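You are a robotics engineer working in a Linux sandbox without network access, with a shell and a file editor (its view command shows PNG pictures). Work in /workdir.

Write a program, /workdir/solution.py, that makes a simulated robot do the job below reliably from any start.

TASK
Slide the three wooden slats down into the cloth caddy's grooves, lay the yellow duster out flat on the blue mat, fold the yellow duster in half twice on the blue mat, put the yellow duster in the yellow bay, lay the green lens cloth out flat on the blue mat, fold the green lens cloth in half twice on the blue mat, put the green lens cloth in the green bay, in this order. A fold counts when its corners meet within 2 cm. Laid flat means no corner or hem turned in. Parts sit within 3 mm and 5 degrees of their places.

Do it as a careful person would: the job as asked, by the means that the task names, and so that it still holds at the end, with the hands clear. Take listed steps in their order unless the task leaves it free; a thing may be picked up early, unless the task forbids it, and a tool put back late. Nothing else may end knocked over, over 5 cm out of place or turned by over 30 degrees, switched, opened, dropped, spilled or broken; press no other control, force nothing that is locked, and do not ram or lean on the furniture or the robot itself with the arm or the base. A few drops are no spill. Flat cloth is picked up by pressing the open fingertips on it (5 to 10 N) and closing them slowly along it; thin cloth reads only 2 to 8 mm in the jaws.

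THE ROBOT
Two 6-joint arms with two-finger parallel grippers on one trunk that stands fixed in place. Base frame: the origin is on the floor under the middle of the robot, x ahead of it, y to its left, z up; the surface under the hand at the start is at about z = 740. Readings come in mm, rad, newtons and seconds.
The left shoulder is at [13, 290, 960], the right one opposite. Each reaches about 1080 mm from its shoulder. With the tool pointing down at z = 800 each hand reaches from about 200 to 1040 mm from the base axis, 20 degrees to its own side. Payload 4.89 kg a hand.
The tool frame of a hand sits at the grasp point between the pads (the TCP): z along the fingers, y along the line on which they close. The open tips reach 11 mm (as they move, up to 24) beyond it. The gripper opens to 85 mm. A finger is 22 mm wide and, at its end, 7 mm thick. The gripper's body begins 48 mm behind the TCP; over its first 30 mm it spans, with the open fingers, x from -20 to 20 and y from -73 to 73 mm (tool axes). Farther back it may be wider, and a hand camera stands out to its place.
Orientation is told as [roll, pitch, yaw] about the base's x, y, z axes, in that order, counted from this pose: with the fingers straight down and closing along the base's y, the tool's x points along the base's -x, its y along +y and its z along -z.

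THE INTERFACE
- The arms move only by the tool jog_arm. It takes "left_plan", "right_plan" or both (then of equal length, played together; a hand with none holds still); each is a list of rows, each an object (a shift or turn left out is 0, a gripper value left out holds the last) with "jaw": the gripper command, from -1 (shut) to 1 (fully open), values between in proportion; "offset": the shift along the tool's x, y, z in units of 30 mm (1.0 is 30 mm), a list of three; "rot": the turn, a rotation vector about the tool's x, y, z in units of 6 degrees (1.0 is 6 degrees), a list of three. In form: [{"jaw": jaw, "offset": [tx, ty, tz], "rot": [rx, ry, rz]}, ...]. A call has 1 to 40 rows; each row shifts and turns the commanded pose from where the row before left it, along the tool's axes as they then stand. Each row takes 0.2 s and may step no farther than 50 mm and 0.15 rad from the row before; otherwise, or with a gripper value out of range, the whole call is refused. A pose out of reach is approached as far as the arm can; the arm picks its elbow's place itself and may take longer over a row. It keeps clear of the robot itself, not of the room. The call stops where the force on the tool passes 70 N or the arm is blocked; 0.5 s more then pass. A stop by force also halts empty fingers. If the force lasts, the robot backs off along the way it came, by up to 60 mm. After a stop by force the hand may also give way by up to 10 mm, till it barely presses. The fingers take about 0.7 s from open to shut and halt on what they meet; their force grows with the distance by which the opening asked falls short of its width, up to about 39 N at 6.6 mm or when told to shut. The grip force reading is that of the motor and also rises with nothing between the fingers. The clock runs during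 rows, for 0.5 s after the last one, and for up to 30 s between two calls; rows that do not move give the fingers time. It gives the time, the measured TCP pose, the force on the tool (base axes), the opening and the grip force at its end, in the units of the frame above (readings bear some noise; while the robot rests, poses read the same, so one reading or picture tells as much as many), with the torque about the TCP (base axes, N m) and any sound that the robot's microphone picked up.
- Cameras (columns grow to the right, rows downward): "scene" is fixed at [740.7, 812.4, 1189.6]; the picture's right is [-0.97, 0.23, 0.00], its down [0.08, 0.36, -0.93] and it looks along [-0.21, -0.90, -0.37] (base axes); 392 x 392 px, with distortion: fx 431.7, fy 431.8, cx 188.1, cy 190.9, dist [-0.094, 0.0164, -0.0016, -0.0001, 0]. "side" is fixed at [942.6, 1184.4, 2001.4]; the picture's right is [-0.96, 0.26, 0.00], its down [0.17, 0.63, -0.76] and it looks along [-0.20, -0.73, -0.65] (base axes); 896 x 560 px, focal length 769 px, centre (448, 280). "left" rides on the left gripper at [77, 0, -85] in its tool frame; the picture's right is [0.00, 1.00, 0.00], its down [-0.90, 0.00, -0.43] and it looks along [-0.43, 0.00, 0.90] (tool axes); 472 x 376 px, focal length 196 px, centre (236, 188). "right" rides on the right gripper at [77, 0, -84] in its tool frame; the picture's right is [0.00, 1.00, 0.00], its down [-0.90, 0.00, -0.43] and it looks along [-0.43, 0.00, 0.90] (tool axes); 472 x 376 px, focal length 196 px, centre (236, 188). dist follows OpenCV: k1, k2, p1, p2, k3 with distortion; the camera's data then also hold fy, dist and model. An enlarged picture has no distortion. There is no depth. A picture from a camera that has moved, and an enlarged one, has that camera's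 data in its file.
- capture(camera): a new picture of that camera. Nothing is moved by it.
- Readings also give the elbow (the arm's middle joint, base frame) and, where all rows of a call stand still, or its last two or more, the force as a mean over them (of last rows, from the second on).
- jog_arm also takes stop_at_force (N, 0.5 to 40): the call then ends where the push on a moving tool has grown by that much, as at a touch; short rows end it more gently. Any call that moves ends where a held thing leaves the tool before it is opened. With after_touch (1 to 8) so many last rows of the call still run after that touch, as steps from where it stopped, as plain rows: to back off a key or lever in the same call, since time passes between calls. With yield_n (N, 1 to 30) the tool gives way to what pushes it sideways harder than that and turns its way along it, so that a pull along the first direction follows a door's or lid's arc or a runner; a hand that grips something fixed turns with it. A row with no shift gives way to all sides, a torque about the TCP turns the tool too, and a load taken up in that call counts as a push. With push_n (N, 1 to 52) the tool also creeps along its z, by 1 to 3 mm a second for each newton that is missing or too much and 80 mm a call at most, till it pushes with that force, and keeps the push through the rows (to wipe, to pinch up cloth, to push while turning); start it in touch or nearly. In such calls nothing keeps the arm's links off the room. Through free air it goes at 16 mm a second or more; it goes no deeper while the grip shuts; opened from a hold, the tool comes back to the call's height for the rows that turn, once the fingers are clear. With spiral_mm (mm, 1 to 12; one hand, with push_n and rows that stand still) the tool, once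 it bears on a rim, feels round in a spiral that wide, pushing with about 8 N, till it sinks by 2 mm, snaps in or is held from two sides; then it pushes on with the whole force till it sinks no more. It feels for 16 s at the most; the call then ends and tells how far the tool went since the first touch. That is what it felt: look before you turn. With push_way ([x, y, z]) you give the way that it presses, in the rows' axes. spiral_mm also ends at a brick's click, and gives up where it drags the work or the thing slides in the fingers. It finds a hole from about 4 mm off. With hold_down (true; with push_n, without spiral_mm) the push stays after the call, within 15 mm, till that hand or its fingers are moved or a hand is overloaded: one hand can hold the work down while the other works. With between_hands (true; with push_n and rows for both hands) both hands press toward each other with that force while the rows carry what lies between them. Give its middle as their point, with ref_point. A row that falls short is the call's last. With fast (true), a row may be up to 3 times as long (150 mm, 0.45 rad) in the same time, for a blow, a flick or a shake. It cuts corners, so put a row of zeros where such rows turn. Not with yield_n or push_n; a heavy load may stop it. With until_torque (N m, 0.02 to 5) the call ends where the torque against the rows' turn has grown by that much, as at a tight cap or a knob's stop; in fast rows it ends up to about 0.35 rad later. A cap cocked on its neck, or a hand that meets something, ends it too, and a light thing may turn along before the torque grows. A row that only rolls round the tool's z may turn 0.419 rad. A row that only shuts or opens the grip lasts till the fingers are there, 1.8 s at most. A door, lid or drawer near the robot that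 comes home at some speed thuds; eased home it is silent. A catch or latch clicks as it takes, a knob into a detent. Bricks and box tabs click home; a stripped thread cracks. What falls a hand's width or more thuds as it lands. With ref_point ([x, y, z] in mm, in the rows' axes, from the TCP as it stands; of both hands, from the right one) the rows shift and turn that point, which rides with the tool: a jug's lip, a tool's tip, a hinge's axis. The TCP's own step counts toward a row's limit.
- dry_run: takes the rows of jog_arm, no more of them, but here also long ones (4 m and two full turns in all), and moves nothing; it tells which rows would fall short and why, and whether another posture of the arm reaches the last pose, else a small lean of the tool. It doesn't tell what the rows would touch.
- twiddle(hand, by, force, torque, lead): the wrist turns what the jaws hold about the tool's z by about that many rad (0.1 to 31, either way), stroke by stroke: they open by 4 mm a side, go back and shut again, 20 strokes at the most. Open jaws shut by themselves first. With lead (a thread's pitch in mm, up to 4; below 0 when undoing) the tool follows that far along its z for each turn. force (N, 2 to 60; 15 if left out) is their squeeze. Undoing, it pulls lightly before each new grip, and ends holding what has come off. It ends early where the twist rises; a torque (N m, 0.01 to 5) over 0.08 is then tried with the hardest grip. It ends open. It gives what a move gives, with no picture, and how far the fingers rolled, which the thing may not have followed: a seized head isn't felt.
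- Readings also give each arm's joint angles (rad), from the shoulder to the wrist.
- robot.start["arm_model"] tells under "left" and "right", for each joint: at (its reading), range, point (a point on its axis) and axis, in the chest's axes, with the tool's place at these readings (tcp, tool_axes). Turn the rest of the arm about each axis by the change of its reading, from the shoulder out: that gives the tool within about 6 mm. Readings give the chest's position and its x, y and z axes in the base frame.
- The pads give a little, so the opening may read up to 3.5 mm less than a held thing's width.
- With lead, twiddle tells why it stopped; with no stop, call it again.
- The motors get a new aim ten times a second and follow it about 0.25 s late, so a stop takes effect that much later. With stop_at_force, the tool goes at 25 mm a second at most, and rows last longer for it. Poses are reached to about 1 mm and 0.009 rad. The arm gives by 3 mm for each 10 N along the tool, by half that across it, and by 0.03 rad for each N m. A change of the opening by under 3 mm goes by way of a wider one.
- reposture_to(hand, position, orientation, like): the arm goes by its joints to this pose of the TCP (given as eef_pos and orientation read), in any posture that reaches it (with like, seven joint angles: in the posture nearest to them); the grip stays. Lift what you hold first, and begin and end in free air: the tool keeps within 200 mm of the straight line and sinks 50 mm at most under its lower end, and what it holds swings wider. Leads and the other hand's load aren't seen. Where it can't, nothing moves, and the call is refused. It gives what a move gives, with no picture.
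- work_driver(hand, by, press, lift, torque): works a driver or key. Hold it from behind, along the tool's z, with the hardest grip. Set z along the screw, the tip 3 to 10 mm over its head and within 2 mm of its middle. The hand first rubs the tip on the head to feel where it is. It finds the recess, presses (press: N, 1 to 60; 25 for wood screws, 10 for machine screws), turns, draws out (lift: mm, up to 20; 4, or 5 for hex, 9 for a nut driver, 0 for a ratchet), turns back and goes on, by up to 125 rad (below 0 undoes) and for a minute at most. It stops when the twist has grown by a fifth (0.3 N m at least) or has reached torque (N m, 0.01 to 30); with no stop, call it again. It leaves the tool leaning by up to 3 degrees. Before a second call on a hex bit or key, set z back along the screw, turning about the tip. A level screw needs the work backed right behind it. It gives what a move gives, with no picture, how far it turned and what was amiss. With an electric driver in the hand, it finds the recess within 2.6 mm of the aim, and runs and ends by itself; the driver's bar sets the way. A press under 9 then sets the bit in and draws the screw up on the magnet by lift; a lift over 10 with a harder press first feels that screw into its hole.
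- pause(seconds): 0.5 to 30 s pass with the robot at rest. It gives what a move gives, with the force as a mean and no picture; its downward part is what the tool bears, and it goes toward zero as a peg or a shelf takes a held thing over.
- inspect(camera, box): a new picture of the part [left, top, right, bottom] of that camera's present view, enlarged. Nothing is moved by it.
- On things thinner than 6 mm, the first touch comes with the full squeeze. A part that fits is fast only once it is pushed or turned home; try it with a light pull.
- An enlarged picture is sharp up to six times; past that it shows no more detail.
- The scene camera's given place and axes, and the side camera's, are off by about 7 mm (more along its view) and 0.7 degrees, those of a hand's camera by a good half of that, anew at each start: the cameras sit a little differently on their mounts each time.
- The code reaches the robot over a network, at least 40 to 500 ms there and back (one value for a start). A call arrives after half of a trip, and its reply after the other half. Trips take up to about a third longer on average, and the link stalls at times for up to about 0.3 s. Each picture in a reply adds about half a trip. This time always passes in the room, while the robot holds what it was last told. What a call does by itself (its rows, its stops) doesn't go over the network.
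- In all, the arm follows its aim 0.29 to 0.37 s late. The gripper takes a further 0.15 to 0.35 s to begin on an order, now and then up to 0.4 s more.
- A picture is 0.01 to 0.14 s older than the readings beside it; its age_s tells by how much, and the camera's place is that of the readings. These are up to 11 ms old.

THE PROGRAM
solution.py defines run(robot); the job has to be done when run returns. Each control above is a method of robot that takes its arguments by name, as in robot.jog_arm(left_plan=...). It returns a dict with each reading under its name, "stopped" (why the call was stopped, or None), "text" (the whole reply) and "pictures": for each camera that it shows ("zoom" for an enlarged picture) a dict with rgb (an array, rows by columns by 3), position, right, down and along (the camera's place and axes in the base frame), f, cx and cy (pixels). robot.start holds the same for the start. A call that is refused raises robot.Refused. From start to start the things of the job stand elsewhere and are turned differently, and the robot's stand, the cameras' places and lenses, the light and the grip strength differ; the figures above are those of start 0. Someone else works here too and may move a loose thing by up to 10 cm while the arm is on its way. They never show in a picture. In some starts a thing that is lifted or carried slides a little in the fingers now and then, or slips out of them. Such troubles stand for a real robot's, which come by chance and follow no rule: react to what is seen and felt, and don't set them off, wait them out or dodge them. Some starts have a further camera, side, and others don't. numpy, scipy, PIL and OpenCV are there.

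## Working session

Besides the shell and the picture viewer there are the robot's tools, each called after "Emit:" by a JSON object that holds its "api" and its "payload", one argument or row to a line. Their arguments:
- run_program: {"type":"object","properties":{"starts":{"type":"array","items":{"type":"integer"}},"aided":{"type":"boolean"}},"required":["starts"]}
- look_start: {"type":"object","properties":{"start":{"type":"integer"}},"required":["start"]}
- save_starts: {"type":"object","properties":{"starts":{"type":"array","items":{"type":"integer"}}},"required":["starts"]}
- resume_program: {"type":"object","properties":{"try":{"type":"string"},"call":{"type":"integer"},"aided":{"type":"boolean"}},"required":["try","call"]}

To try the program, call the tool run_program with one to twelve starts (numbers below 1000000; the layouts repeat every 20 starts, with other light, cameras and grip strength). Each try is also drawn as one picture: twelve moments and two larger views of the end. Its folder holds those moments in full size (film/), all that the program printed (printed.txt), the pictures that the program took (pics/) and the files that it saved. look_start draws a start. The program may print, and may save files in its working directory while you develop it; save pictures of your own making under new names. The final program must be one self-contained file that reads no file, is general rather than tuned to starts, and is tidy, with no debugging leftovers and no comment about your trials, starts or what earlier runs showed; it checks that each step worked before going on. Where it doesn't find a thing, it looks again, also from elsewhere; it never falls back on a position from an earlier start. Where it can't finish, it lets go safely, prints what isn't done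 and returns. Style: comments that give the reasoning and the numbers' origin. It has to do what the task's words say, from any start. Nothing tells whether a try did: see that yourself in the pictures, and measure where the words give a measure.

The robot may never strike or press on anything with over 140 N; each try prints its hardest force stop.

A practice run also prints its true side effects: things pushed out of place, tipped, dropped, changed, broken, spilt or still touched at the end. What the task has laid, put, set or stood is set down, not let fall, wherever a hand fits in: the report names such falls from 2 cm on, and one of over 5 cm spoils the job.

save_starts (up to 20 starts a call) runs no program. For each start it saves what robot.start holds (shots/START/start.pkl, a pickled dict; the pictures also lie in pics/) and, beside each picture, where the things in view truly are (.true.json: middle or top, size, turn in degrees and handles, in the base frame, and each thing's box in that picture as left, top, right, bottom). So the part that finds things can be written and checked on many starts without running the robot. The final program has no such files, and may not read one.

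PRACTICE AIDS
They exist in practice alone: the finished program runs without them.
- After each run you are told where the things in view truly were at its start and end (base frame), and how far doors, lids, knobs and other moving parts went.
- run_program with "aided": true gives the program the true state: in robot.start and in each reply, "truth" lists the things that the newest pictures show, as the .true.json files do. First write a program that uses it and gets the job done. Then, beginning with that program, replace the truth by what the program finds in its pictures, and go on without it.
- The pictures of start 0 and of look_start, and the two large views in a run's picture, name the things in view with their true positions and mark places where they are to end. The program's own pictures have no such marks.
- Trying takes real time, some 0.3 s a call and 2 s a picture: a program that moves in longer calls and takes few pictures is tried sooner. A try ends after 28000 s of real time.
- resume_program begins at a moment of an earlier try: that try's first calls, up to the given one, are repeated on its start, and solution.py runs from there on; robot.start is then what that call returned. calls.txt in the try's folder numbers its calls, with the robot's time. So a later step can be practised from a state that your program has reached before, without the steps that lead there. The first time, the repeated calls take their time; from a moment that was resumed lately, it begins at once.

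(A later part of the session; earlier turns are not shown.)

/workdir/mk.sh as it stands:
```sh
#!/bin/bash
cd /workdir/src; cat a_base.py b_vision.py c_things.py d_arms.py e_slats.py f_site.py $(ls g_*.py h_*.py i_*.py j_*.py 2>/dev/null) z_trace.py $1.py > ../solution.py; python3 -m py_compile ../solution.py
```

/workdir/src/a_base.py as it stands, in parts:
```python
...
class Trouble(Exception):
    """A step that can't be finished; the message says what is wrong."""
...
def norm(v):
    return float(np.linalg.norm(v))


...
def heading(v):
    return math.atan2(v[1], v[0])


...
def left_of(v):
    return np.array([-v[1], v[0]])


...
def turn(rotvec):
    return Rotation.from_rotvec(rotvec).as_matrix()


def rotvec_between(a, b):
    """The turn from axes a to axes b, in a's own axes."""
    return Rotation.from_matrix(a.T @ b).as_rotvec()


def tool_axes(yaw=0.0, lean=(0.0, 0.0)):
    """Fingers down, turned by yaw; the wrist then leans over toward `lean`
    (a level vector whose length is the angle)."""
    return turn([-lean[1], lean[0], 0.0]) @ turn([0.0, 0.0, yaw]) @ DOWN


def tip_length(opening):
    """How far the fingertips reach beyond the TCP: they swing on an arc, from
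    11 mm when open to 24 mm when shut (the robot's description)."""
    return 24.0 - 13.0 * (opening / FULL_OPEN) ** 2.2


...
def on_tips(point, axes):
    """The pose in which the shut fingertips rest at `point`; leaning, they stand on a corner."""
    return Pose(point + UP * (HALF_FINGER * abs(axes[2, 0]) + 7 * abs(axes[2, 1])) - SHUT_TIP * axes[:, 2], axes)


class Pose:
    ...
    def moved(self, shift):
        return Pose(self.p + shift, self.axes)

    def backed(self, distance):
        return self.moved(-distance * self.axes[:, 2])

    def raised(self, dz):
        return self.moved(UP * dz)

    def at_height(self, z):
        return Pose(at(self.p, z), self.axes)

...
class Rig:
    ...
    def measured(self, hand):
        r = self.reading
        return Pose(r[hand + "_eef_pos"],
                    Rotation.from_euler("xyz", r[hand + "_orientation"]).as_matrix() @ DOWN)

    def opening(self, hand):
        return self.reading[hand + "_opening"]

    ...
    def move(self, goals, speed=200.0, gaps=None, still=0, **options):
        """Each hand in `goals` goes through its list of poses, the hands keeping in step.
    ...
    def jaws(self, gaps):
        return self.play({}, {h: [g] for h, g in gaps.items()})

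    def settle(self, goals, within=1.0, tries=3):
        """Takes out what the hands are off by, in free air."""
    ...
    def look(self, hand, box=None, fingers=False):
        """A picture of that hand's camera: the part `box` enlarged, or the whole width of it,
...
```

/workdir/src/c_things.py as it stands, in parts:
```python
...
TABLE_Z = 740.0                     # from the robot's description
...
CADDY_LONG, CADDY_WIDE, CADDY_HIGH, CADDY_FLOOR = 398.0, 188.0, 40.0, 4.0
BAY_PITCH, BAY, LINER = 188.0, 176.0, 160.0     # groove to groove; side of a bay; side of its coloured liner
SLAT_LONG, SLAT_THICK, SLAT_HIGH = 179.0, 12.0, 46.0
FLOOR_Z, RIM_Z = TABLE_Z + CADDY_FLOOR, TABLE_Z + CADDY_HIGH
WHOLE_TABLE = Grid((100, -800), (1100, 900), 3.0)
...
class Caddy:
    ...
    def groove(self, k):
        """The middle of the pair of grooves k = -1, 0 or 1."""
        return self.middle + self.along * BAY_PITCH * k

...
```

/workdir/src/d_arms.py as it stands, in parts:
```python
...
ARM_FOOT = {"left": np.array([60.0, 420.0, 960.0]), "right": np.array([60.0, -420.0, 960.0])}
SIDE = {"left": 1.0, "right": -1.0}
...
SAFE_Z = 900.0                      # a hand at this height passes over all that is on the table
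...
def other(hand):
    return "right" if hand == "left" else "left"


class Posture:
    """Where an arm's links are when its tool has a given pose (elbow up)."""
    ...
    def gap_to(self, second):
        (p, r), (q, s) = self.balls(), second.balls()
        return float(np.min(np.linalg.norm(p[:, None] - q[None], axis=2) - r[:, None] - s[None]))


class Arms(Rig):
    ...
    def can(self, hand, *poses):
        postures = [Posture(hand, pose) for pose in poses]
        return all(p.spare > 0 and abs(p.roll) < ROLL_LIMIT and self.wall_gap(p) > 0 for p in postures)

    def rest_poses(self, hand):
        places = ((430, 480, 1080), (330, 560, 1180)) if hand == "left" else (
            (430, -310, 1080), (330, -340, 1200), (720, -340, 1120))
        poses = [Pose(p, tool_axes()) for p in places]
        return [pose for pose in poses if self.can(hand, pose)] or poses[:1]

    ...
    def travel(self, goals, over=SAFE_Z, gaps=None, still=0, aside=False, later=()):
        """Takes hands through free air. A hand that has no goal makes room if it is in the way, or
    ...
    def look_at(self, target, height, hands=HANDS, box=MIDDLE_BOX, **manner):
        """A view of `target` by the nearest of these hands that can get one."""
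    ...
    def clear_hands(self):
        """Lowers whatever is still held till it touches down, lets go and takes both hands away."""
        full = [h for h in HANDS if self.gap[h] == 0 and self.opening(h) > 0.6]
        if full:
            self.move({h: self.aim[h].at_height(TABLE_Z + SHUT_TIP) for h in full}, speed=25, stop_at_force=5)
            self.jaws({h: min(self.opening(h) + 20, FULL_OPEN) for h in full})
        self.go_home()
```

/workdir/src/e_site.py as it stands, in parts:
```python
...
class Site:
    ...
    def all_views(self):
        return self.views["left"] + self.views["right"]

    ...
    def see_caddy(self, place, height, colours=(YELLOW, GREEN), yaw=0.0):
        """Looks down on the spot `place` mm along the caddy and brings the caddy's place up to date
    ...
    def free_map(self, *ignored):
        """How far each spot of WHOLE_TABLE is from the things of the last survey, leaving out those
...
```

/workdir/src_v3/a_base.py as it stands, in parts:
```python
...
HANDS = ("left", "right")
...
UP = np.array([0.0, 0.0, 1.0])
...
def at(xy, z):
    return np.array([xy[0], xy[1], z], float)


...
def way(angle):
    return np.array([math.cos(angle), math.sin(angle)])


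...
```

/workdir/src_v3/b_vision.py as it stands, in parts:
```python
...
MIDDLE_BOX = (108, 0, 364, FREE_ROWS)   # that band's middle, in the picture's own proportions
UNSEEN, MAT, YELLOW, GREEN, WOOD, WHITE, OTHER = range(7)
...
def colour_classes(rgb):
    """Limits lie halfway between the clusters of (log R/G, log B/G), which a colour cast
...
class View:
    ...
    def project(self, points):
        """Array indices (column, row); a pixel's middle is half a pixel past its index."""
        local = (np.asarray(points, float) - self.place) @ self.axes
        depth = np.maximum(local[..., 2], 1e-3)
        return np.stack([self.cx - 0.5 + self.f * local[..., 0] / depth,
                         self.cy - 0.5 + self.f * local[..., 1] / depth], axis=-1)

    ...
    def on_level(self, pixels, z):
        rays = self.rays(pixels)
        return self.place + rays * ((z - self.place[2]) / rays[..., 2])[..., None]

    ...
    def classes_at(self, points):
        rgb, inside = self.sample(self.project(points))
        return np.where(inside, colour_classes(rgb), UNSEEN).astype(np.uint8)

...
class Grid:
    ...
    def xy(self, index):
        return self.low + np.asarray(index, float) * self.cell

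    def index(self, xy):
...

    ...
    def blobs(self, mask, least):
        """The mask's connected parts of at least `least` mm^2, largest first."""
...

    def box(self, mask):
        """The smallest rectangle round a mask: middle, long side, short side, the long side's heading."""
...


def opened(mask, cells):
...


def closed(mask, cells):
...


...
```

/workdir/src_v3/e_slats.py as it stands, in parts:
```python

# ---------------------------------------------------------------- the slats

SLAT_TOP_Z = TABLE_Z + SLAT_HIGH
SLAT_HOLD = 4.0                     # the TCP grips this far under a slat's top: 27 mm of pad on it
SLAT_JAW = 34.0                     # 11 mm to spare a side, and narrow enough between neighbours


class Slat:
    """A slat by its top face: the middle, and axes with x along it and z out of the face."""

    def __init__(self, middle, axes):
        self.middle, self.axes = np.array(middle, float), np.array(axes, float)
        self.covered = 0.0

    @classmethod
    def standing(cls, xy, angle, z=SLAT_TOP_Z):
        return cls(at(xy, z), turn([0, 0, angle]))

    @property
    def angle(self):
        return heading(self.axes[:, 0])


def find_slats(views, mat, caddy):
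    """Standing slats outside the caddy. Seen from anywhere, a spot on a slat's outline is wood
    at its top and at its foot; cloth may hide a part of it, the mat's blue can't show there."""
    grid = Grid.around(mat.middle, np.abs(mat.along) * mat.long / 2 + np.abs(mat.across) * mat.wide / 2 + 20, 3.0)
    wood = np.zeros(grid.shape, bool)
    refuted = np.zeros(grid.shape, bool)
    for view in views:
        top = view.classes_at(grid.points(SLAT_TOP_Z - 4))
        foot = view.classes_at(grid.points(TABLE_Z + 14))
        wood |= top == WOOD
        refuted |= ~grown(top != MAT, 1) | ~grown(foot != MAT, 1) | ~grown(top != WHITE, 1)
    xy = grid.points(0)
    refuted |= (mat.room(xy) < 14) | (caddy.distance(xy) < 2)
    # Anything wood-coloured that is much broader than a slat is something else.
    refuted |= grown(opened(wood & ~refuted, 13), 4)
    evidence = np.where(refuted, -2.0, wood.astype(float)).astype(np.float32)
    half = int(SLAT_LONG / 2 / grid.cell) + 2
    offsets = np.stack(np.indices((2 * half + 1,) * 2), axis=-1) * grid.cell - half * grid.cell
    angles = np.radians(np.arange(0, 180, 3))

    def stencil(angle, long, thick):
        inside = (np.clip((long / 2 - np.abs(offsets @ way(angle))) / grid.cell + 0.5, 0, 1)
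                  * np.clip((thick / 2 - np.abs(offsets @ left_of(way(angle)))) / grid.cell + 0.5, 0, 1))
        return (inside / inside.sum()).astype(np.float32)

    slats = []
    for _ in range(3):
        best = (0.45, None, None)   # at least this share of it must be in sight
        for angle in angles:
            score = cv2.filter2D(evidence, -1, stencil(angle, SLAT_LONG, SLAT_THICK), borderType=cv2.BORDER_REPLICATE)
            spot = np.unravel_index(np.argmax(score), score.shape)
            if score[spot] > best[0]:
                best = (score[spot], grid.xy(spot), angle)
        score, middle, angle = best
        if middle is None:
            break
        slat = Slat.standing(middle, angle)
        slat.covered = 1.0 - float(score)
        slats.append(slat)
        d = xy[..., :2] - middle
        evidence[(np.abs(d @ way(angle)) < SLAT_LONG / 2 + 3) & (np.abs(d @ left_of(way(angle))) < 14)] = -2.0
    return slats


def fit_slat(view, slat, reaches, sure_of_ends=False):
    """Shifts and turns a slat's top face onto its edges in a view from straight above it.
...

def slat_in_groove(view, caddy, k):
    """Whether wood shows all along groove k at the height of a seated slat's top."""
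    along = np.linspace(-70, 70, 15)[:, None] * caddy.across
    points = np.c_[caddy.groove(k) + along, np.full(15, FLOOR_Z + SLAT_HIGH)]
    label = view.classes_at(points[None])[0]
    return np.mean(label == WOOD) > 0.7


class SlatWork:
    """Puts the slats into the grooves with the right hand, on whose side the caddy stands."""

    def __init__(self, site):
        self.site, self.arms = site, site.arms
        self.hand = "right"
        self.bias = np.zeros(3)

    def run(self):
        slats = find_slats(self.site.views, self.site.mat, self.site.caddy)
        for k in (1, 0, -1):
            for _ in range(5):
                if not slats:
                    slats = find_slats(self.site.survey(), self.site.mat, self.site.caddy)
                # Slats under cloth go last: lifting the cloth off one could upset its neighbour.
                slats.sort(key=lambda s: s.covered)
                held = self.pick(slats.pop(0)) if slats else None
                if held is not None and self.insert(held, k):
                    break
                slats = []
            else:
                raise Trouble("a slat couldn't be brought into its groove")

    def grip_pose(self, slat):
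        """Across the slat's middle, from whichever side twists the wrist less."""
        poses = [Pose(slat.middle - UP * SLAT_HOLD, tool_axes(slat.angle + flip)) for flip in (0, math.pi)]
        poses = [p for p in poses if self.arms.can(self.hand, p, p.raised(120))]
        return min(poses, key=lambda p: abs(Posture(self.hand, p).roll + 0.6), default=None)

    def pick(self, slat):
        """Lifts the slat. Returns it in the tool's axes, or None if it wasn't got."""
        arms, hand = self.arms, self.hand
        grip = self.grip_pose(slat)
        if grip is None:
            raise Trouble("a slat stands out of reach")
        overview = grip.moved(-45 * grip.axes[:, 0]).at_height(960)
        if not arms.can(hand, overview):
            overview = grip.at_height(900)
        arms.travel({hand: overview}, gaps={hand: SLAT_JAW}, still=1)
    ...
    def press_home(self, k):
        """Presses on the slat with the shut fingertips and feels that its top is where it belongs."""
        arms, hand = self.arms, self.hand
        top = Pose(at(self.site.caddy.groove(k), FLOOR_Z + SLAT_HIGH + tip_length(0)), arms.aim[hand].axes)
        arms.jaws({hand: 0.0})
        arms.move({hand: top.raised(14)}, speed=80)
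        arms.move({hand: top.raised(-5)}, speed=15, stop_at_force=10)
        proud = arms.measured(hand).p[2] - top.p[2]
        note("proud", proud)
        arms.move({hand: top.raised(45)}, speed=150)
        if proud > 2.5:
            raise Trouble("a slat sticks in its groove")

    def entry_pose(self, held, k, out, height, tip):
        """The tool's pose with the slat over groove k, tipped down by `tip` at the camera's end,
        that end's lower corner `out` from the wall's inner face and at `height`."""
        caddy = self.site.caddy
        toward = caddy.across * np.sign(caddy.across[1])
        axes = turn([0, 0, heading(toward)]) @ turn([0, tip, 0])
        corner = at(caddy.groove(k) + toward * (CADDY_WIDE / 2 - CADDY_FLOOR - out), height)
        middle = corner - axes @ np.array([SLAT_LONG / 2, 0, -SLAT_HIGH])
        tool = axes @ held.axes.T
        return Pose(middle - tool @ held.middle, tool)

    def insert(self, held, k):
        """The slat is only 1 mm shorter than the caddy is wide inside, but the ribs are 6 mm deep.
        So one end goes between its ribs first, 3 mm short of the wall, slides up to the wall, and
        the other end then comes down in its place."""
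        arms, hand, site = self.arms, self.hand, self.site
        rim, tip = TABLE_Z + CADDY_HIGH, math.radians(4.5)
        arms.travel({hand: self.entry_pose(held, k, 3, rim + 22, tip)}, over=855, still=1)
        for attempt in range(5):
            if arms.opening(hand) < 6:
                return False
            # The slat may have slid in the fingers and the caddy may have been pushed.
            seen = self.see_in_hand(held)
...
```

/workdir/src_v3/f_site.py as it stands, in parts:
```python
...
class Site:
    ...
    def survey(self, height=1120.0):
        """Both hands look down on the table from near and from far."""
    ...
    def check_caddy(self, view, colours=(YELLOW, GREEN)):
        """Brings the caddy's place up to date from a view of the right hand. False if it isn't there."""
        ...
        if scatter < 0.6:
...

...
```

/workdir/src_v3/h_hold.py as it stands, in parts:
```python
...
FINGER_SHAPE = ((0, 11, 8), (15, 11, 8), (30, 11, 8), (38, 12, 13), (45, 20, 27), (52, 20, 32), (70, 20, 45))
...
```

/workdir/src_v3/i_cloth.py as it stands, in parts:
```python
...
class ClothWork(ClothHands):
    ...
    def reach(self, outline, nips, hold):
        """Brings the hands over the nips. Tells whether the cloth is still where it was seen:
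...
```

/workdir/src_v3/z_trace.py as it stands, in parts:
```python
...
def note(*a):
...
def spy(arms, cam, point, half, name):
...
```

```bash
cd /workdir/src
python3 - <<'EOF'
s=open('e_slats.py').read()
head=s[:s.index('def slat_in_groove')]
a=head.index('class Slat:'); b=head.index('def find_slats')
head=head[:a]+'''class Slat:
    """A slat by its top face: the middle, and axes with x along it and z out of the face."""

    def __init__(self, middle, axes):
        self.middle, self.axes = np.array(middle, float), np.array(axes, float)
        self.centre = self.middle - self.axes[:, 2] * SLAT_HIGH / 2
        self.covered = 0.0          # the share of it that cloth hides

    @classmethod
    def standing(cls, xy, angle, floor=TABLE_Z):
        return cls(at(xy, floor + SLAT_HIGH), turn([0, 0, angle]))

    @property
    def angle(self):
        return heading(self.axes[:, 0])

    def corners(self, margin=0.0):
        return self.centre + (BOX_CORNERS * (SLAT_SIZE / 2 + margin)) @ self.axes.T

    def distance(self, points):
        return np.max(np.abs((points - self.centre) @ self.axes) - SLAT_SIZE / 2, axis=-1)

    def seen_from(self, tool):
        return Slat(tool.axes.T @ (self.middle - tool.p), tool.axes.T @ self.axes)

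    def tool_for(self, place):
        """Of a slat in the tool's axes: the tool's pose that brings it to `place`."""
        axes = place.axes @ self.axes.T
        return Pose(place.middle - axes @ self.middle, axes)


def seated_slat(caddy, k):
    return Slat.standing(caddy.groove(k), heading(caddy.across), FLOOR_Z)


'''+head[b:]
head=head.replace('# ---------------------------------------------------------------- the slats','# ---------------------------------------------------------------- seeing slats')
head=head.replace('''SLAT_HOLD = 4.0                     # the TCP grips this far under a slat's top: 27 mm of pad on it
SLAT_JAW = 34.0                     # 11 mm to spare a side, and narrow enough between neighbours
''','''SLAT_SIZE = np.array([SLAT_LONG, SLAT_THICK, SLAT_HIGH])
BOX_CORNERS = np.array(list(itertools.product((-1.0, 1.0), repeat=3)))
''')
head=head.replace('def find_slats(views, mat, caddy):','def find_slats(views, mat, caddy, most):')
head=head.replace('''    slats = []
    for _ in range(3):''','''    slats = []
    for _ in range(most):''')
head=head.replace('''    return slats

''','''    # Those under cloth come last: drawing one out could upset its neighbour.
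    return sorted(slats, key=lambda slat: slat.covered)

''',1)
head+='''def slat_in_groove(view, caddy, k):
    """Whether wood shows all along groove k at the height of a seated slat's top."""
    slat = seated_slat(caddy, k)
    label = view.classes_at((slat.middle + np.outer(np.linspace(-80, 80, 21), slat.axes[:, 0]))[None])
    return np.mean(label == WOOD) > 0.85


def stray_wood(view, known, mat):
    """Per pixel: 1 for wood on the mat that none of the `known` slats explains, -1 where a slat would
    surely show if it were there, and little where cloth might hide one."""
    label = colour_classes(view.rgb)
    score = np.select([label == WOOD, np.isin(label, (MAT, WHITE))], [1.0, -1.0], -0.3).astype(np.float32)
    pixels = np.stack(np.indices(label.shape)[::-1], axis=-1)
    explained = (mat.room(view.on_level(pixels, TABLE_Z)) < 4).astype(np.uint8)
    for slat in known:
        corners = np.clip(view.project(slat.corners(4)), -9999, 9999)
        cv2.fillConvexPoly(explained, cv2.convexHull(np.rint(corners).astype(np.int32)), 1)
    score[(score > 0) & (explained > 0)] = 0
    return score


def find_fallen_slat(views, known, mat):
    """The middle and heading of a slat-sized patch of stray wood, or None."""
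    grid = WHOLE_TABLE
    points = grid.points(TABLE_Z + SLAT_THICK)
    found = []
    for view in views:
        pixels = view.project(points).astype(np.float32)
        stray = cv2.remap(stray_wood(view, known, mat), pixels[..., 0], pixels[..., 1], cv2.INTER_NEAREST) > 0
        for blob in grid.blobs(closed(opened(stray, 3), 5), 0.5 * SLAT_LONG * SLAT_THICK):
            middle, long, wide, angle = grid.box(blob)
            if long < 1.3 * SLAT_LONG and wide < 1.8 * SLAT_HIGH and long > 1.8 * wide:
                found.append((abs(long - SLAT_LONG) + 0.1 * norm(middle - view.place[:2]), middle, angle))
    return min(found, key=lambda blob: blob[0])[1:] if found else None


def fit_fallen_slat(views, near, angle, known, mat):
    """The pose in space in which a slat's outline takes in the most stray wood in all views,
    or None. The sum within an outline is that of the rows' running sums along it."""
    running = [np.cumsum(np.pad(stray_wood(view, known, mat), 2), axis=1) for view in views]
    steps = (np.arange(16, dtype=np.float32)[:, None] + 0.5) / 16

    def placed(v):
        axes = Rotation.from_euler("xyz", v[3:]).as_matrix()
        return Slat(v[:3] + axes[:, 2] * SLAT_HIGH / 2, axes)

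    def outlines(slat):
        return [cv2.convexHull(view.project(slat.corners()).astype(np.float32))[:, 0] for view in views]

    def wood_within(outline, sums):
        edges = np.roll(outline, -1, axis=0) - outline
        pixels = outline[:, None] + steps * edges[:, None] + np.float32([1.5, 2.0])
        values = cv2.remap(sums, pixels[..., 0], pixels[..., 1], cv2.INTER_LINEAR, borderMode=cv2.BORDER_REPLICATE)
        return float(values.mean(axis=1) @ edges[:, 1])

    def loss(v):
        slat = placed(v)
        sunk = max(TABLE_Z - slat.corners()[:, 2].min(), 0.0)
        return 300 * sunk - sum(map(wood_within, outlines(slat), running))

    bounds = [(near[0] - 55, near[0] + 55), (near[1] - 55, near[1] + 55), (TABLE_Z + 4, TABLE_Z + 80),
              (-0.9, 2.5), (-0.8, 0.8), (angle - 0.5, angle + 0.5)]
    best = optimize.differential_evolution(loss, bounds, popsize=10, maxiter=150, tol=0.002, polish=False, seed=0)
    slat = placed(best.x)
    share = -best.fun / sum(cv2.contourArea(outline) for outline in outlines(slat))
    note("fallen", slat.centre, np.degrees(best.x[3:]), round(share, 2), true_slats())  #dev
    keepslat(views, slat)  #dev
    return slat if share > 0.35 else None
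'''
open('f_slat_sight.py','w').write(head)
EOF
rm e_slats.py
cat > g_slat_work.py <<'EOF'


# ---------------------------------------------------------------- standing a fallen slat up

SLAT_HOLD = 4.0                     # the TCP grips this far under a slat's top: 27 mm of pad on it
SLAT_JAW = 34.0                     # 11 mm to spare a side, and narrow enough between neighbours
CARRY_Z = 855.0                     # a carried slat just clears the seated ones, so a slip is a short fall
UPRIGHT = np.diag([1.0, -1.0, -1.0])    # a slat's axes in a tool that holds it from straight above


def hand_points(gap):
    """Points all over the fingers and the front of the gripper's body, in the tool's axes."""
    heights = np.arange(0.0, 70.0, 5.0)
    halves, thicks = (np.interp(heights, FINGER_SHAPE[:, 0], FINGER_SHAPE[:, k]) for k in (1, 2))
    fingers = [(x * half, side * (gap / 2 + y * thick), tip_length(gap) - height)
               for height, half, thick in zip(heights, halves, thicks)
               for x in np.linspace(-1, 1, 5) for y in (0, 0.5, 1) for side in (1, -1)]
    return np.array(fingers + [(x, y, -48) for x in (-20, 0, 20) for y in np.linspace(-73, 73, 19)])


def gap_to_solids(points, caddy, slats):
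    """How far the nearest of these points is from the caddy's walls and from these slats."""
    walls = np.maximum(np.abs(caddy.distance(points) + 3) - 3, points[:, 2] - RIM_Z)
    return float(min([walls.min()] + [slat.distance(points).min() for slat in slats]))


class SlatRescue:
    """Takes up a slat however it lies and stands it on a free part of the mat."""

    def __init__(self, site):
        self.site, self.arms = site, site.arms

    def free_place(self):
        """The middle of a free strip of mat along x that both hands reach."""
        grid = WHOLE_TABLE
        room = ndimage.minimum_filter1d(self.site.free_map(), int(SLAT_LONG / grid.cell), axis=0)
        score = np.minimum(room, 55) - 0.06 * np.linalg.norm(grid.points(0)[..., :2] - (560, 0), axis=-1)
        return grid.xy(np.unravel_index(np.argmax(score), grid.shape))

    def set_down(self, hand, held):
        arms, place = self.arms, self.free_place()
        poses = [held.tool_for(Slat.standing(place, angle)) for angle in (math.pi, 0.0)]
        pose = next((p for p in poses if arms.can(hand, p, p.raised(80))), poses[0])
        arms.travel({hand: pose.raised(12)}, over=CARRY_Z)
        arms.move({hand: pose.raised(-8)}, speed=20, stop_at_force=4)
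        arms.jaws({hand: SLAT_JAW})
        arms.move({hand: arms.aim[hand].raised(70)}, speed=120)

    def examine(self, near, angle, known):
        """Looks from above and from both sides, which tells a slat's height and how it is rolled."""
        views = [self.arms.look_at(at(near, TABLE_Z + 20), 270, aslant=slant * left_of(way(angle)))
                 for slant in (0.0, 0.55, -0.55)]
        return fit_fallen_slat(views, near, angle, known, self.site.mat)

    def grips(self, slat, known):
        """Grips for which the fingers have room: across its thickness if an edge is up, or across its
        width, toward one end, if a face is up. Each is the hand, its pose and the gap to come with."""
        caddy = self.site.caddy
        for across, into, offsets, bites in ((1, 2, (0, 30, -30, 55, -55), (27, 17)),
                                             (2, 1, (55, -55, 70, -70, 40, -40, 25, -25), (14, 10, 7))):
            z = -np.sign(slat.axes[2, into]) * slat.axes[:, into]
            width = SLAT_SIZE[across]
            for spare, bite, offset, flip in itertools.product((22, 12), bites, offsets, (1, -1)):
                x = flip * slat.axes[:, 0]
                tips = slat.centre + offset * slat.axes[:, 0] + (bite - SLAT_SIZE[into] / 2) * z
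                pose = Pose(tips - tip_length(width) * z, np.c_[x, np.cross(z, x), z])
                points = pose.p + np.r_[hand_points(width), hand_points(width + spare)] @ pose.axes.T
                floor = np.where(caddy.distance(points) < 0, FLOOR_Z, TABLE_Z)
                if z[2] < -0.6 and np.all(points[:, 2] > floor) and gap_to_solids(points, caddy, known) > 2:
                    for hand in sorted(HANDS, key=lambda h: norm((pose.p - ARM_FOOT[h])[:2])):
                        if self.arms.can(hand, pose, pose.backed(60), pose.at_height(SAFE_Z)):
                            yield hand, pose, width + spare

    def drag_clear(self, slat, known):
        """Where no finger fits beside it, a fingertip on top of it draws it into the open."""
        arms, site = self.arms, self.site
        along = np.linspace(-0.5, 0.5, 30)[:, None] * SLAT_LONG * slat.axes[:, 0]
        rim = np.concatenate([slat.centre + along + side * SLAT_HIGH / 2 * slat.axes[:, 2] for side in (-1, 0, 1)])
        shifts = [at(way(slat.angle + k * math.pi / 4) * 30, 0) for k in range(8)]
        shift = max(shifts, key=lambda s: sum(min(gap_to_solids(part + s, site.caddy, known), 25, site.mat.room(part + s).min())
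                                              for part in np.split(rim, 9)))
        for hand, yaw in itertools.product(HANDS[::-1], (slat.angle, slat.angle + math.pi)):
            pose = on_tips(slat.centre, tool_axes(yaw))
            if arms.can(hand, pose, pose.moved(shift)):
                arms.travel({hand: pose.raised(45)}, gaps={hand: 0.0})
                arms.move({hand: pose}, speed=25, stop_at_force=4)
                arms.move({hand: arms.aim[hand].moved(shift)}, speed=25, push_n=5)
                arms.move({hand: arms.aim[hand].raised(70)}, speed=120)
                return

    def hand_over(self, giver, centre):
        """The hands meet at right angles over free mat, each leaning 45 degrees to its own side, and
        the second takes the slat across its thickness. `centre` is the slat's, in the giver's axes.
        Returns the slat in the second hand's axes, or None."""
        arms, taker = self.arms, other(giver)
        meeting = at(self.free_place(), CARRY_Z)
        options = []
        for yaws in itertools.product((0.0, math.pi), repeat=2):
            give, take = (tool_axes(yaw, (0.0, SIDE[h] * math.pi / 4)) for h, yaw in zip((giver, taker), yaws))
            aside = np.sign(centre[0]) * (85 - abs(centre[0])) * give[:, 0]     # 45 mm between the bodies
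            give = Pose(meeting - give @ centre, give)
            take = Pose(meeting + aside, take).backed(SLAT_HIGH / 2 - SLAT_HOLD)
            if arms.can(giver, give, give.backed(60)) and arms.can(taker, take, take.backed(60)):
                options.append((Posture(giver, give).gap_to(Posture(taker, take)), give, take))
        if not options:
            raise Trouble("the hands can't meet to turn a slat")
        room, give, take = max(options, key=lambda option: option[0])
        note("handover", giver, meeting, round(room))  #dev
        arms.travel({giver: give, taker: take.backed(60)}, over=CARRY_Z, gaps={taker: SLAT_JAW}, still=1)
        arms.settle({giver: give, taker: take.backed(60)}, within=1.5)
        if arms.opening(giver) < SLAT_HIGH - 6 or arms.move({taker: take}, speed=25, stop_at_force=6):
            arms.move({taker: take.backed(60)}, speed=100)
            return None
        arms.jaws({taker: 0.0})
        spy(arms, "scene", meeting, 150, "handover")  #dev
        if abs(arms.opening(taker) - SLAT_THICK + 1) > 3.5:
            return None
        arms.jaws({giver: SLAT_HIGH + 22})
        arms.move({giver: give.backed(60)}, speed=100)
        arms.travel({giver: arms.rest_poses(giver)[0]})
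        return Slat(take.axes.T @ (meeting - take.p) - UP * SLAT_HIGH / 2, UPRIGHT)

    def stand_up(self, near, angle, known):
        arms = self.arms
        slat = self.examine(near, angle, known)
        if slat is None:
            return
        grip = next(self.grips(slat, known), None)
        note("grip", grip and (grip[0], grip[1].p, grip[2]))  #dev
        if grip is None:
            return self.drag_clear(slat, known)
        hand, pose, gap = grip
        arms.travel({hand: pose.backed(45)}, gaps={hand: gap}, still=1)
        arms.move({hand: pose}, speed=25, stop_at_force=6)
        centre = pose.axes.T @ (slat.centre - arms.aim[hand].p) * (1, 0, 1)
        if norm(arms.aim[hand].p - pose.p) < 5:
            arms.jaws({hand: 0.0})
        if not gap - 27 < arms.opening(hand) < gap - 8:
            arms.jaws({hand: gap})
            arms.move({hand: pose.backed(60)}, speed=100)
            return
        arms.move({hand: [pose.raised(10), pose.at_height(CARRY_Z + 20)]}, speed=80)
        if gap < SLAT_HIGH:
            return self.set_down(hand, Slat(centre - UP * SLAT_HIGH / 2, UPRIGHT))
        held = self.hand_over(hand, centre)
        if held is not None:
            return self.set_down(other(hand), held)
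        arms.jaws({other(hand): SLAT_JAW})
        arms.travel({hand: Pose(at(self.free_place(), TABLE_Z + 45), pose.axes)}, over=CARRY_Z, aside=True)
        arms.clear_hands()


# ---------------------------------------------------------------- slats into grooves

RIM_TIP = math.radians(4.5)         # puts a slat's ends 14 mm apart in height


class SlatWork(SlatRescue):
    """Puts the slats into the grooves with the right hand, on whose side the caddy stands."""

    hand = "right"

    def run(self):
        site = self.site
        empty = [1, 0, -1]
        slats = find_slats(site.all_views(), site.mat, site.caddy, 3)
        for _ in range(12):
            while slats and self.put_in(slats.pop(0), empty, slats):
                empty.pop(0)
            view = site.see_caddy(0, 420, yaw=-math.pi / 2)
            empty = [k for k in (1, 0, -1) if not slat_in_groove(view, site.caddy, k)]
            note("empty", empty)  #dev
            if not empty:
                return
            views = site.survey()
            slats = find_slats(views, site.mat, site.caddy, len(empty))
            # A fallen slat comes first, since it may lie on another one or on the caddy.
            known = self.seated(empty) + slats
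            fallen = len(slats) < len(empty) and find_fallen_slat(views, known, site.mat)
            if fallen:
                self.stand_up(*fallen, known)
                slats = []
        raise Trouble(f"{len(empty)} of the grooves stayed empty")

    def seated(self, empty):
        return [seated_slat(self.site.caddy, k) for k in (1, 0, -1) if k not in empty]

    def put_in(self, slat, empty, others):
        """Brings the slat into the first of the empty grooves. Tells whether that went as meant."""
        lean = self.lean_for(empty[0])
        seen = self.see_standing(slat)
        if seen is None:
            self.stand_up(slat.middle[:2], slat.angle, self.seated(empty) + others)
            return False
        held = self.pick(*seen, lean)
        return held is not None and self.insert(held, empty[0])

    def lean_for(self, k):
        """A groove close to the robot is reached only with the wrist leaning along the slat."""
        for lean in (0.0, 0.15, 0.3, 0.4):
            held = Slat.standing((0, 0), 0.0).seen_from(self.grip_pose(Slat.standing((0, 0), 0.0), 0.0, lean))
            if self.arms.can(self.hand, self.entry_pose(held, k, 0, FLOOR_Z, 0), self.entry_pose(held, k, 0, RIM_Z + 22, RIM_TIP)):
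                return lean
        raise Trouble("a groove is out of reach")

    @staticmethod
    def grip_pose(slat, flip, lean):
        """Across the slat's middle; the camera's side, and the lean, are along it or flipped."""
        return Pose(slat.middle - UP * SLAT_HOLD, tool_axes(slat.angle + flip + math.pi, lean * way(slat.angle + flip)))

    def best_grip(self, slat, lean):
        """From whichever side twists the wrist less on the way to the caddy."""
        poses = [self.grip_pose(slat, flip, lean) for flip in (0.0, math.pi)]
        poses = [p for p in poses if self.arms.can(self.hand, p, p.raised(120))]
        return min(poses, key=lambda p: abs(Posture(self.hand, p).roll + 0.6), default=None)

    def see_standing(self, slat):
        """The slat's exact place, and the level way out from under any cloth on one of its ends.
        None if it doesn't stand there, within this hand's reach."""
        arms, hand = self.arms, self.hand
        grip = self.best_grip(slat, 0.0)
        if grip is None:
            return None
        overview = grip.moved(-45 * grip.axes[:, 0]).at_height(960)
        arms.travel({hand: overview if arms.can(hand, overview) else grip.at_height(900)}, gaps={hand: SLAT_JAW}, still=1)
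        view = arms.look(hand, MIDDLE_BOX)
        slat = fit_slat(view, slat, (12, 5, 3))
        if slat is None:
            return None
        ends = slat.middle + np.outer((1, -1), np.linspace(50, 86, 10))[..., None] * slat.axes[:, 0]
        hidden = np.isin(view.classes_at(ends), (YELLOW, GREEN)).mean(axis=1) > 0.35
        return slat, (int(hidden[1]) - int(hidden[0])) * slat.axes[:, 0]

    def way_out(self, slat, grip, out):
        """Lifted straight up, a slat takes cloth along that lies on it. So its free end rises
        first, and it is drawn out lengthwise."""
        if norm(out):
            foot = slat.centre - out * SLAT_LONG / 2 - UP * SLAT_HIGH / 2
            swing = turn(0.4 * np.cross(out, UP))
            tipped = Pose(foot + swing @ (grip.p - foot), swing @ grip.axes).raised(3)
            path = [grip.raised(3), tipped, tipped.moved(80 * out), tipped.moved(80 * out).raised(45)]
            if self.arms.can(self.hand, *path):
                return path
        return [grip.raised(8), grip.at_height(CARRY_Z)]

    def pick(self, slat, out, lean):
        """Lifts the slat. Returns it in the tool's axes, or None if it wasn't got."""
        arms, hand = self.arms, self.hand
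        grip = self.best_grip(slat, lean)
        if grip is None:
            self.stand_up(slat.middle[:2], slat.angle, [])
            return None
        # A last look with the tips just over it, in case it was moved meanwhile.
        arms.travel({hand: grip.raised(40)}, over=850, still=1)
        along = at(way(heading(grip.axes[:, 0])), 0)
        if np.any(arms.look(hand).classes_at((slat.middle + np.outer([25, 35, 45], along))[None]) == MAT):
            return None
        if not arms.move({hand: grip}, speed=25, stop_at_force=8):
            arms.settle({hand: grip}, within=1.5)
            arms.jaws({hand: 0.0})
        if abs(arms.opening(hand) - SLAT_THICK + 1) > 3.5:
            arms.jaws({hand: SLAT_JAW})
            arms.move({hand: grip.raised(80)}, speed=100)
            return None
        # The pads have squared it up; its x is counted toward the camera.
        held = Slat.standing(slat.middle, heading(along)).seen_from(Pose(arms.measured(hand).p, grip.axes))
        held = Slat(held.middle * (1, 0, 1), held.axes)
        # How it looks now, while it still stands, is the yardstick for any sliding later.
        seen = self.see_in_hand(held)
        self.bias = np.zeros(3) if seen is None else np.clip(seen.middle - held.middle, -4, 4)
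        note("picked", lean, out, seen and self.bias)  #dev
        arms.move({hand: self.way_out(slat, grip, out)}, speed=120)
        return held

    def see_in_hand(self, held):
        tool = self.arms.measured(self.hand)
        view = self.arms.look(self.hand, (140, 0, 332, 190))
        for slid in (0, 12, -12):
            guess = Slat(tool.p + tool.axes @ (held.middle + slid * held.axes[:, 0]), tool.axes @ held.axes)
            seen = fit_slat(view, guess, (5, 2, 1.5), True)
            if seen is not None:
                return seen.seen_from(tool)
        return None

    def as_now_held(self, held):
        """The slat as it sits in the fingers after any sliding along its length."""
        seen = self.see_in_hand(held)
        slid = 0.0 if seen is None else (seen.middle - self.bias - held.middle) @ held.axes[:, 0]
        note("held", seen and (seen.middle - self.bias - held.middle, np.degrees(rotvec_between(held.axes, seen.axes))))  #dev
        return Slat(held.middle + slid * (abs(slid) > 1.5) * held.axes[:, 0], held.axes)

    def entry_pose(self, held, k, out, height, tip):
        """The tool's pose with the slat over groove k, tipped down by `tip` at the camera's end,
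        that end's lower corner `out` from the wall's inner face and at `height`."""
        caddy = self.site.caddy
        toward = caddy.across * np.sign(caddy.across[1])
        axes = turn([0, 0, heading(toward)]) @ turn([0, tip, 0])
        corner = at(caddy.groove(k) + toward * (CADDY_WIDE / 2 - CADDY_FLOOR - out), height)
        return held.tool_for(Slat(corner - axes @ np.array([SLAT_LONG / 2, 0, -SLAT_HIGH]), axes))

    def insert(self, held, k):
        """The slat is only 1 mm shorter than the caddy is wide inside, but the ribs are 6 mm deep.
        So one end goes between its ribs first, 3 mm short of the wall, slides up to the wall, and
        the other end then comes down in its place."""
        arms, hand, site, tip = self.arms, self.hand, self.site, RIM_TIP
        for _ in range(2):
            arms.travel({hand: self.entry_pose(held, k, 3, RIM_Z + 22, tip)}, over=CARRY_Z, still=1)
            # The caddy may have been pushed. A leaning hand sees too little of it from here.
            if arms.opening(hand) > 6 and not site.check_caddy(arms.look(hand)):
                site.see_caddy(k * BAY_PITCH / 2, 240, yaw=-math.pi / 2)
                arms.travel({hand: self.entry_pose(held, k, 3, RIM_Z + 22, tip)}, over=CARRY_Z, still=1)
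            if arms.opening(hand) < 6:
                return False
            held = self.as_now_held(held)
            over = self.entry_pose(held, k, 3, RIM_Z + 3, tip)
            arms.move({hand: over}, speed=40)
            arms.settle({hand: over}, within=0.8)
            stages = ((3, -4, tip), (-1, -4, tip), (-0.7, -5, tip / 2), (-0.3, -6, 0), (0.2, -10, 0))
            path = [self.entry_pose(held, k, out, RIM_Z + height, tipped) for out, height, tipped in stages]
            seat = self.entry_pose(held, k, 0.5, FLOOR_Z, 0)
            if not arms.move({hand: path}, speed=10, stop_at_force=12):
                arms.move({hand: seat.raised(-5)}, speed=25, stop_at_force=12)
            short = arms.measured(hand).p[2] - seat.p[2]
            note("seat", k, round(short, 1))  #dev
            # Stopped by the rim it would be 36 mm short; a few mm mean that it slid in the fingers.
            if short < 12.0:
                gripped = arms.opening(hand) > 6
                arms.jaws({hand: SLAT_JAW})
                arms.move({hand: arms.aim[hand].raised(70)}, speed=150)
                if gripped and short > 1.5:
                    self.press_home(k)
                return gripped
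            arms.move({hand: arms.aim[hand].at_height(over.p[2] + 8)}, speed=40)
        # It sits askew in the fingers: stood on the mat, it can be gripped afresh.
        self.set_down(hand, held)
        return False

    def press_home(self, k):
        """Presses on the slat with the shut fingertips and feels that its top is where it belongs."""
        arms, hand = self.arms, self.hand
        top = on_tips(seated_slat(self.site.caddy, k).middle, arms.aim[hand].axes)
        arms.jaws({hand: 0.0})
        arms.move({hand: top.raised(16)}, speed=80)
        for force in (10, 25):
            arms.move({hand: top.raised(-5)}, speed=15, stop_at_force=force)
            proud = arms.measured(hand).p[2] - top.p[2]
            note("proud", proud)  #dev
            arms.move({hand: top.raised(45 if proud < 2.5 else proud + 6)}, speed=100)
            if proud < 2.5:
                return
        raise Trouble("a slat sticks in its groove")
EOF
```

```text
(no output)
```

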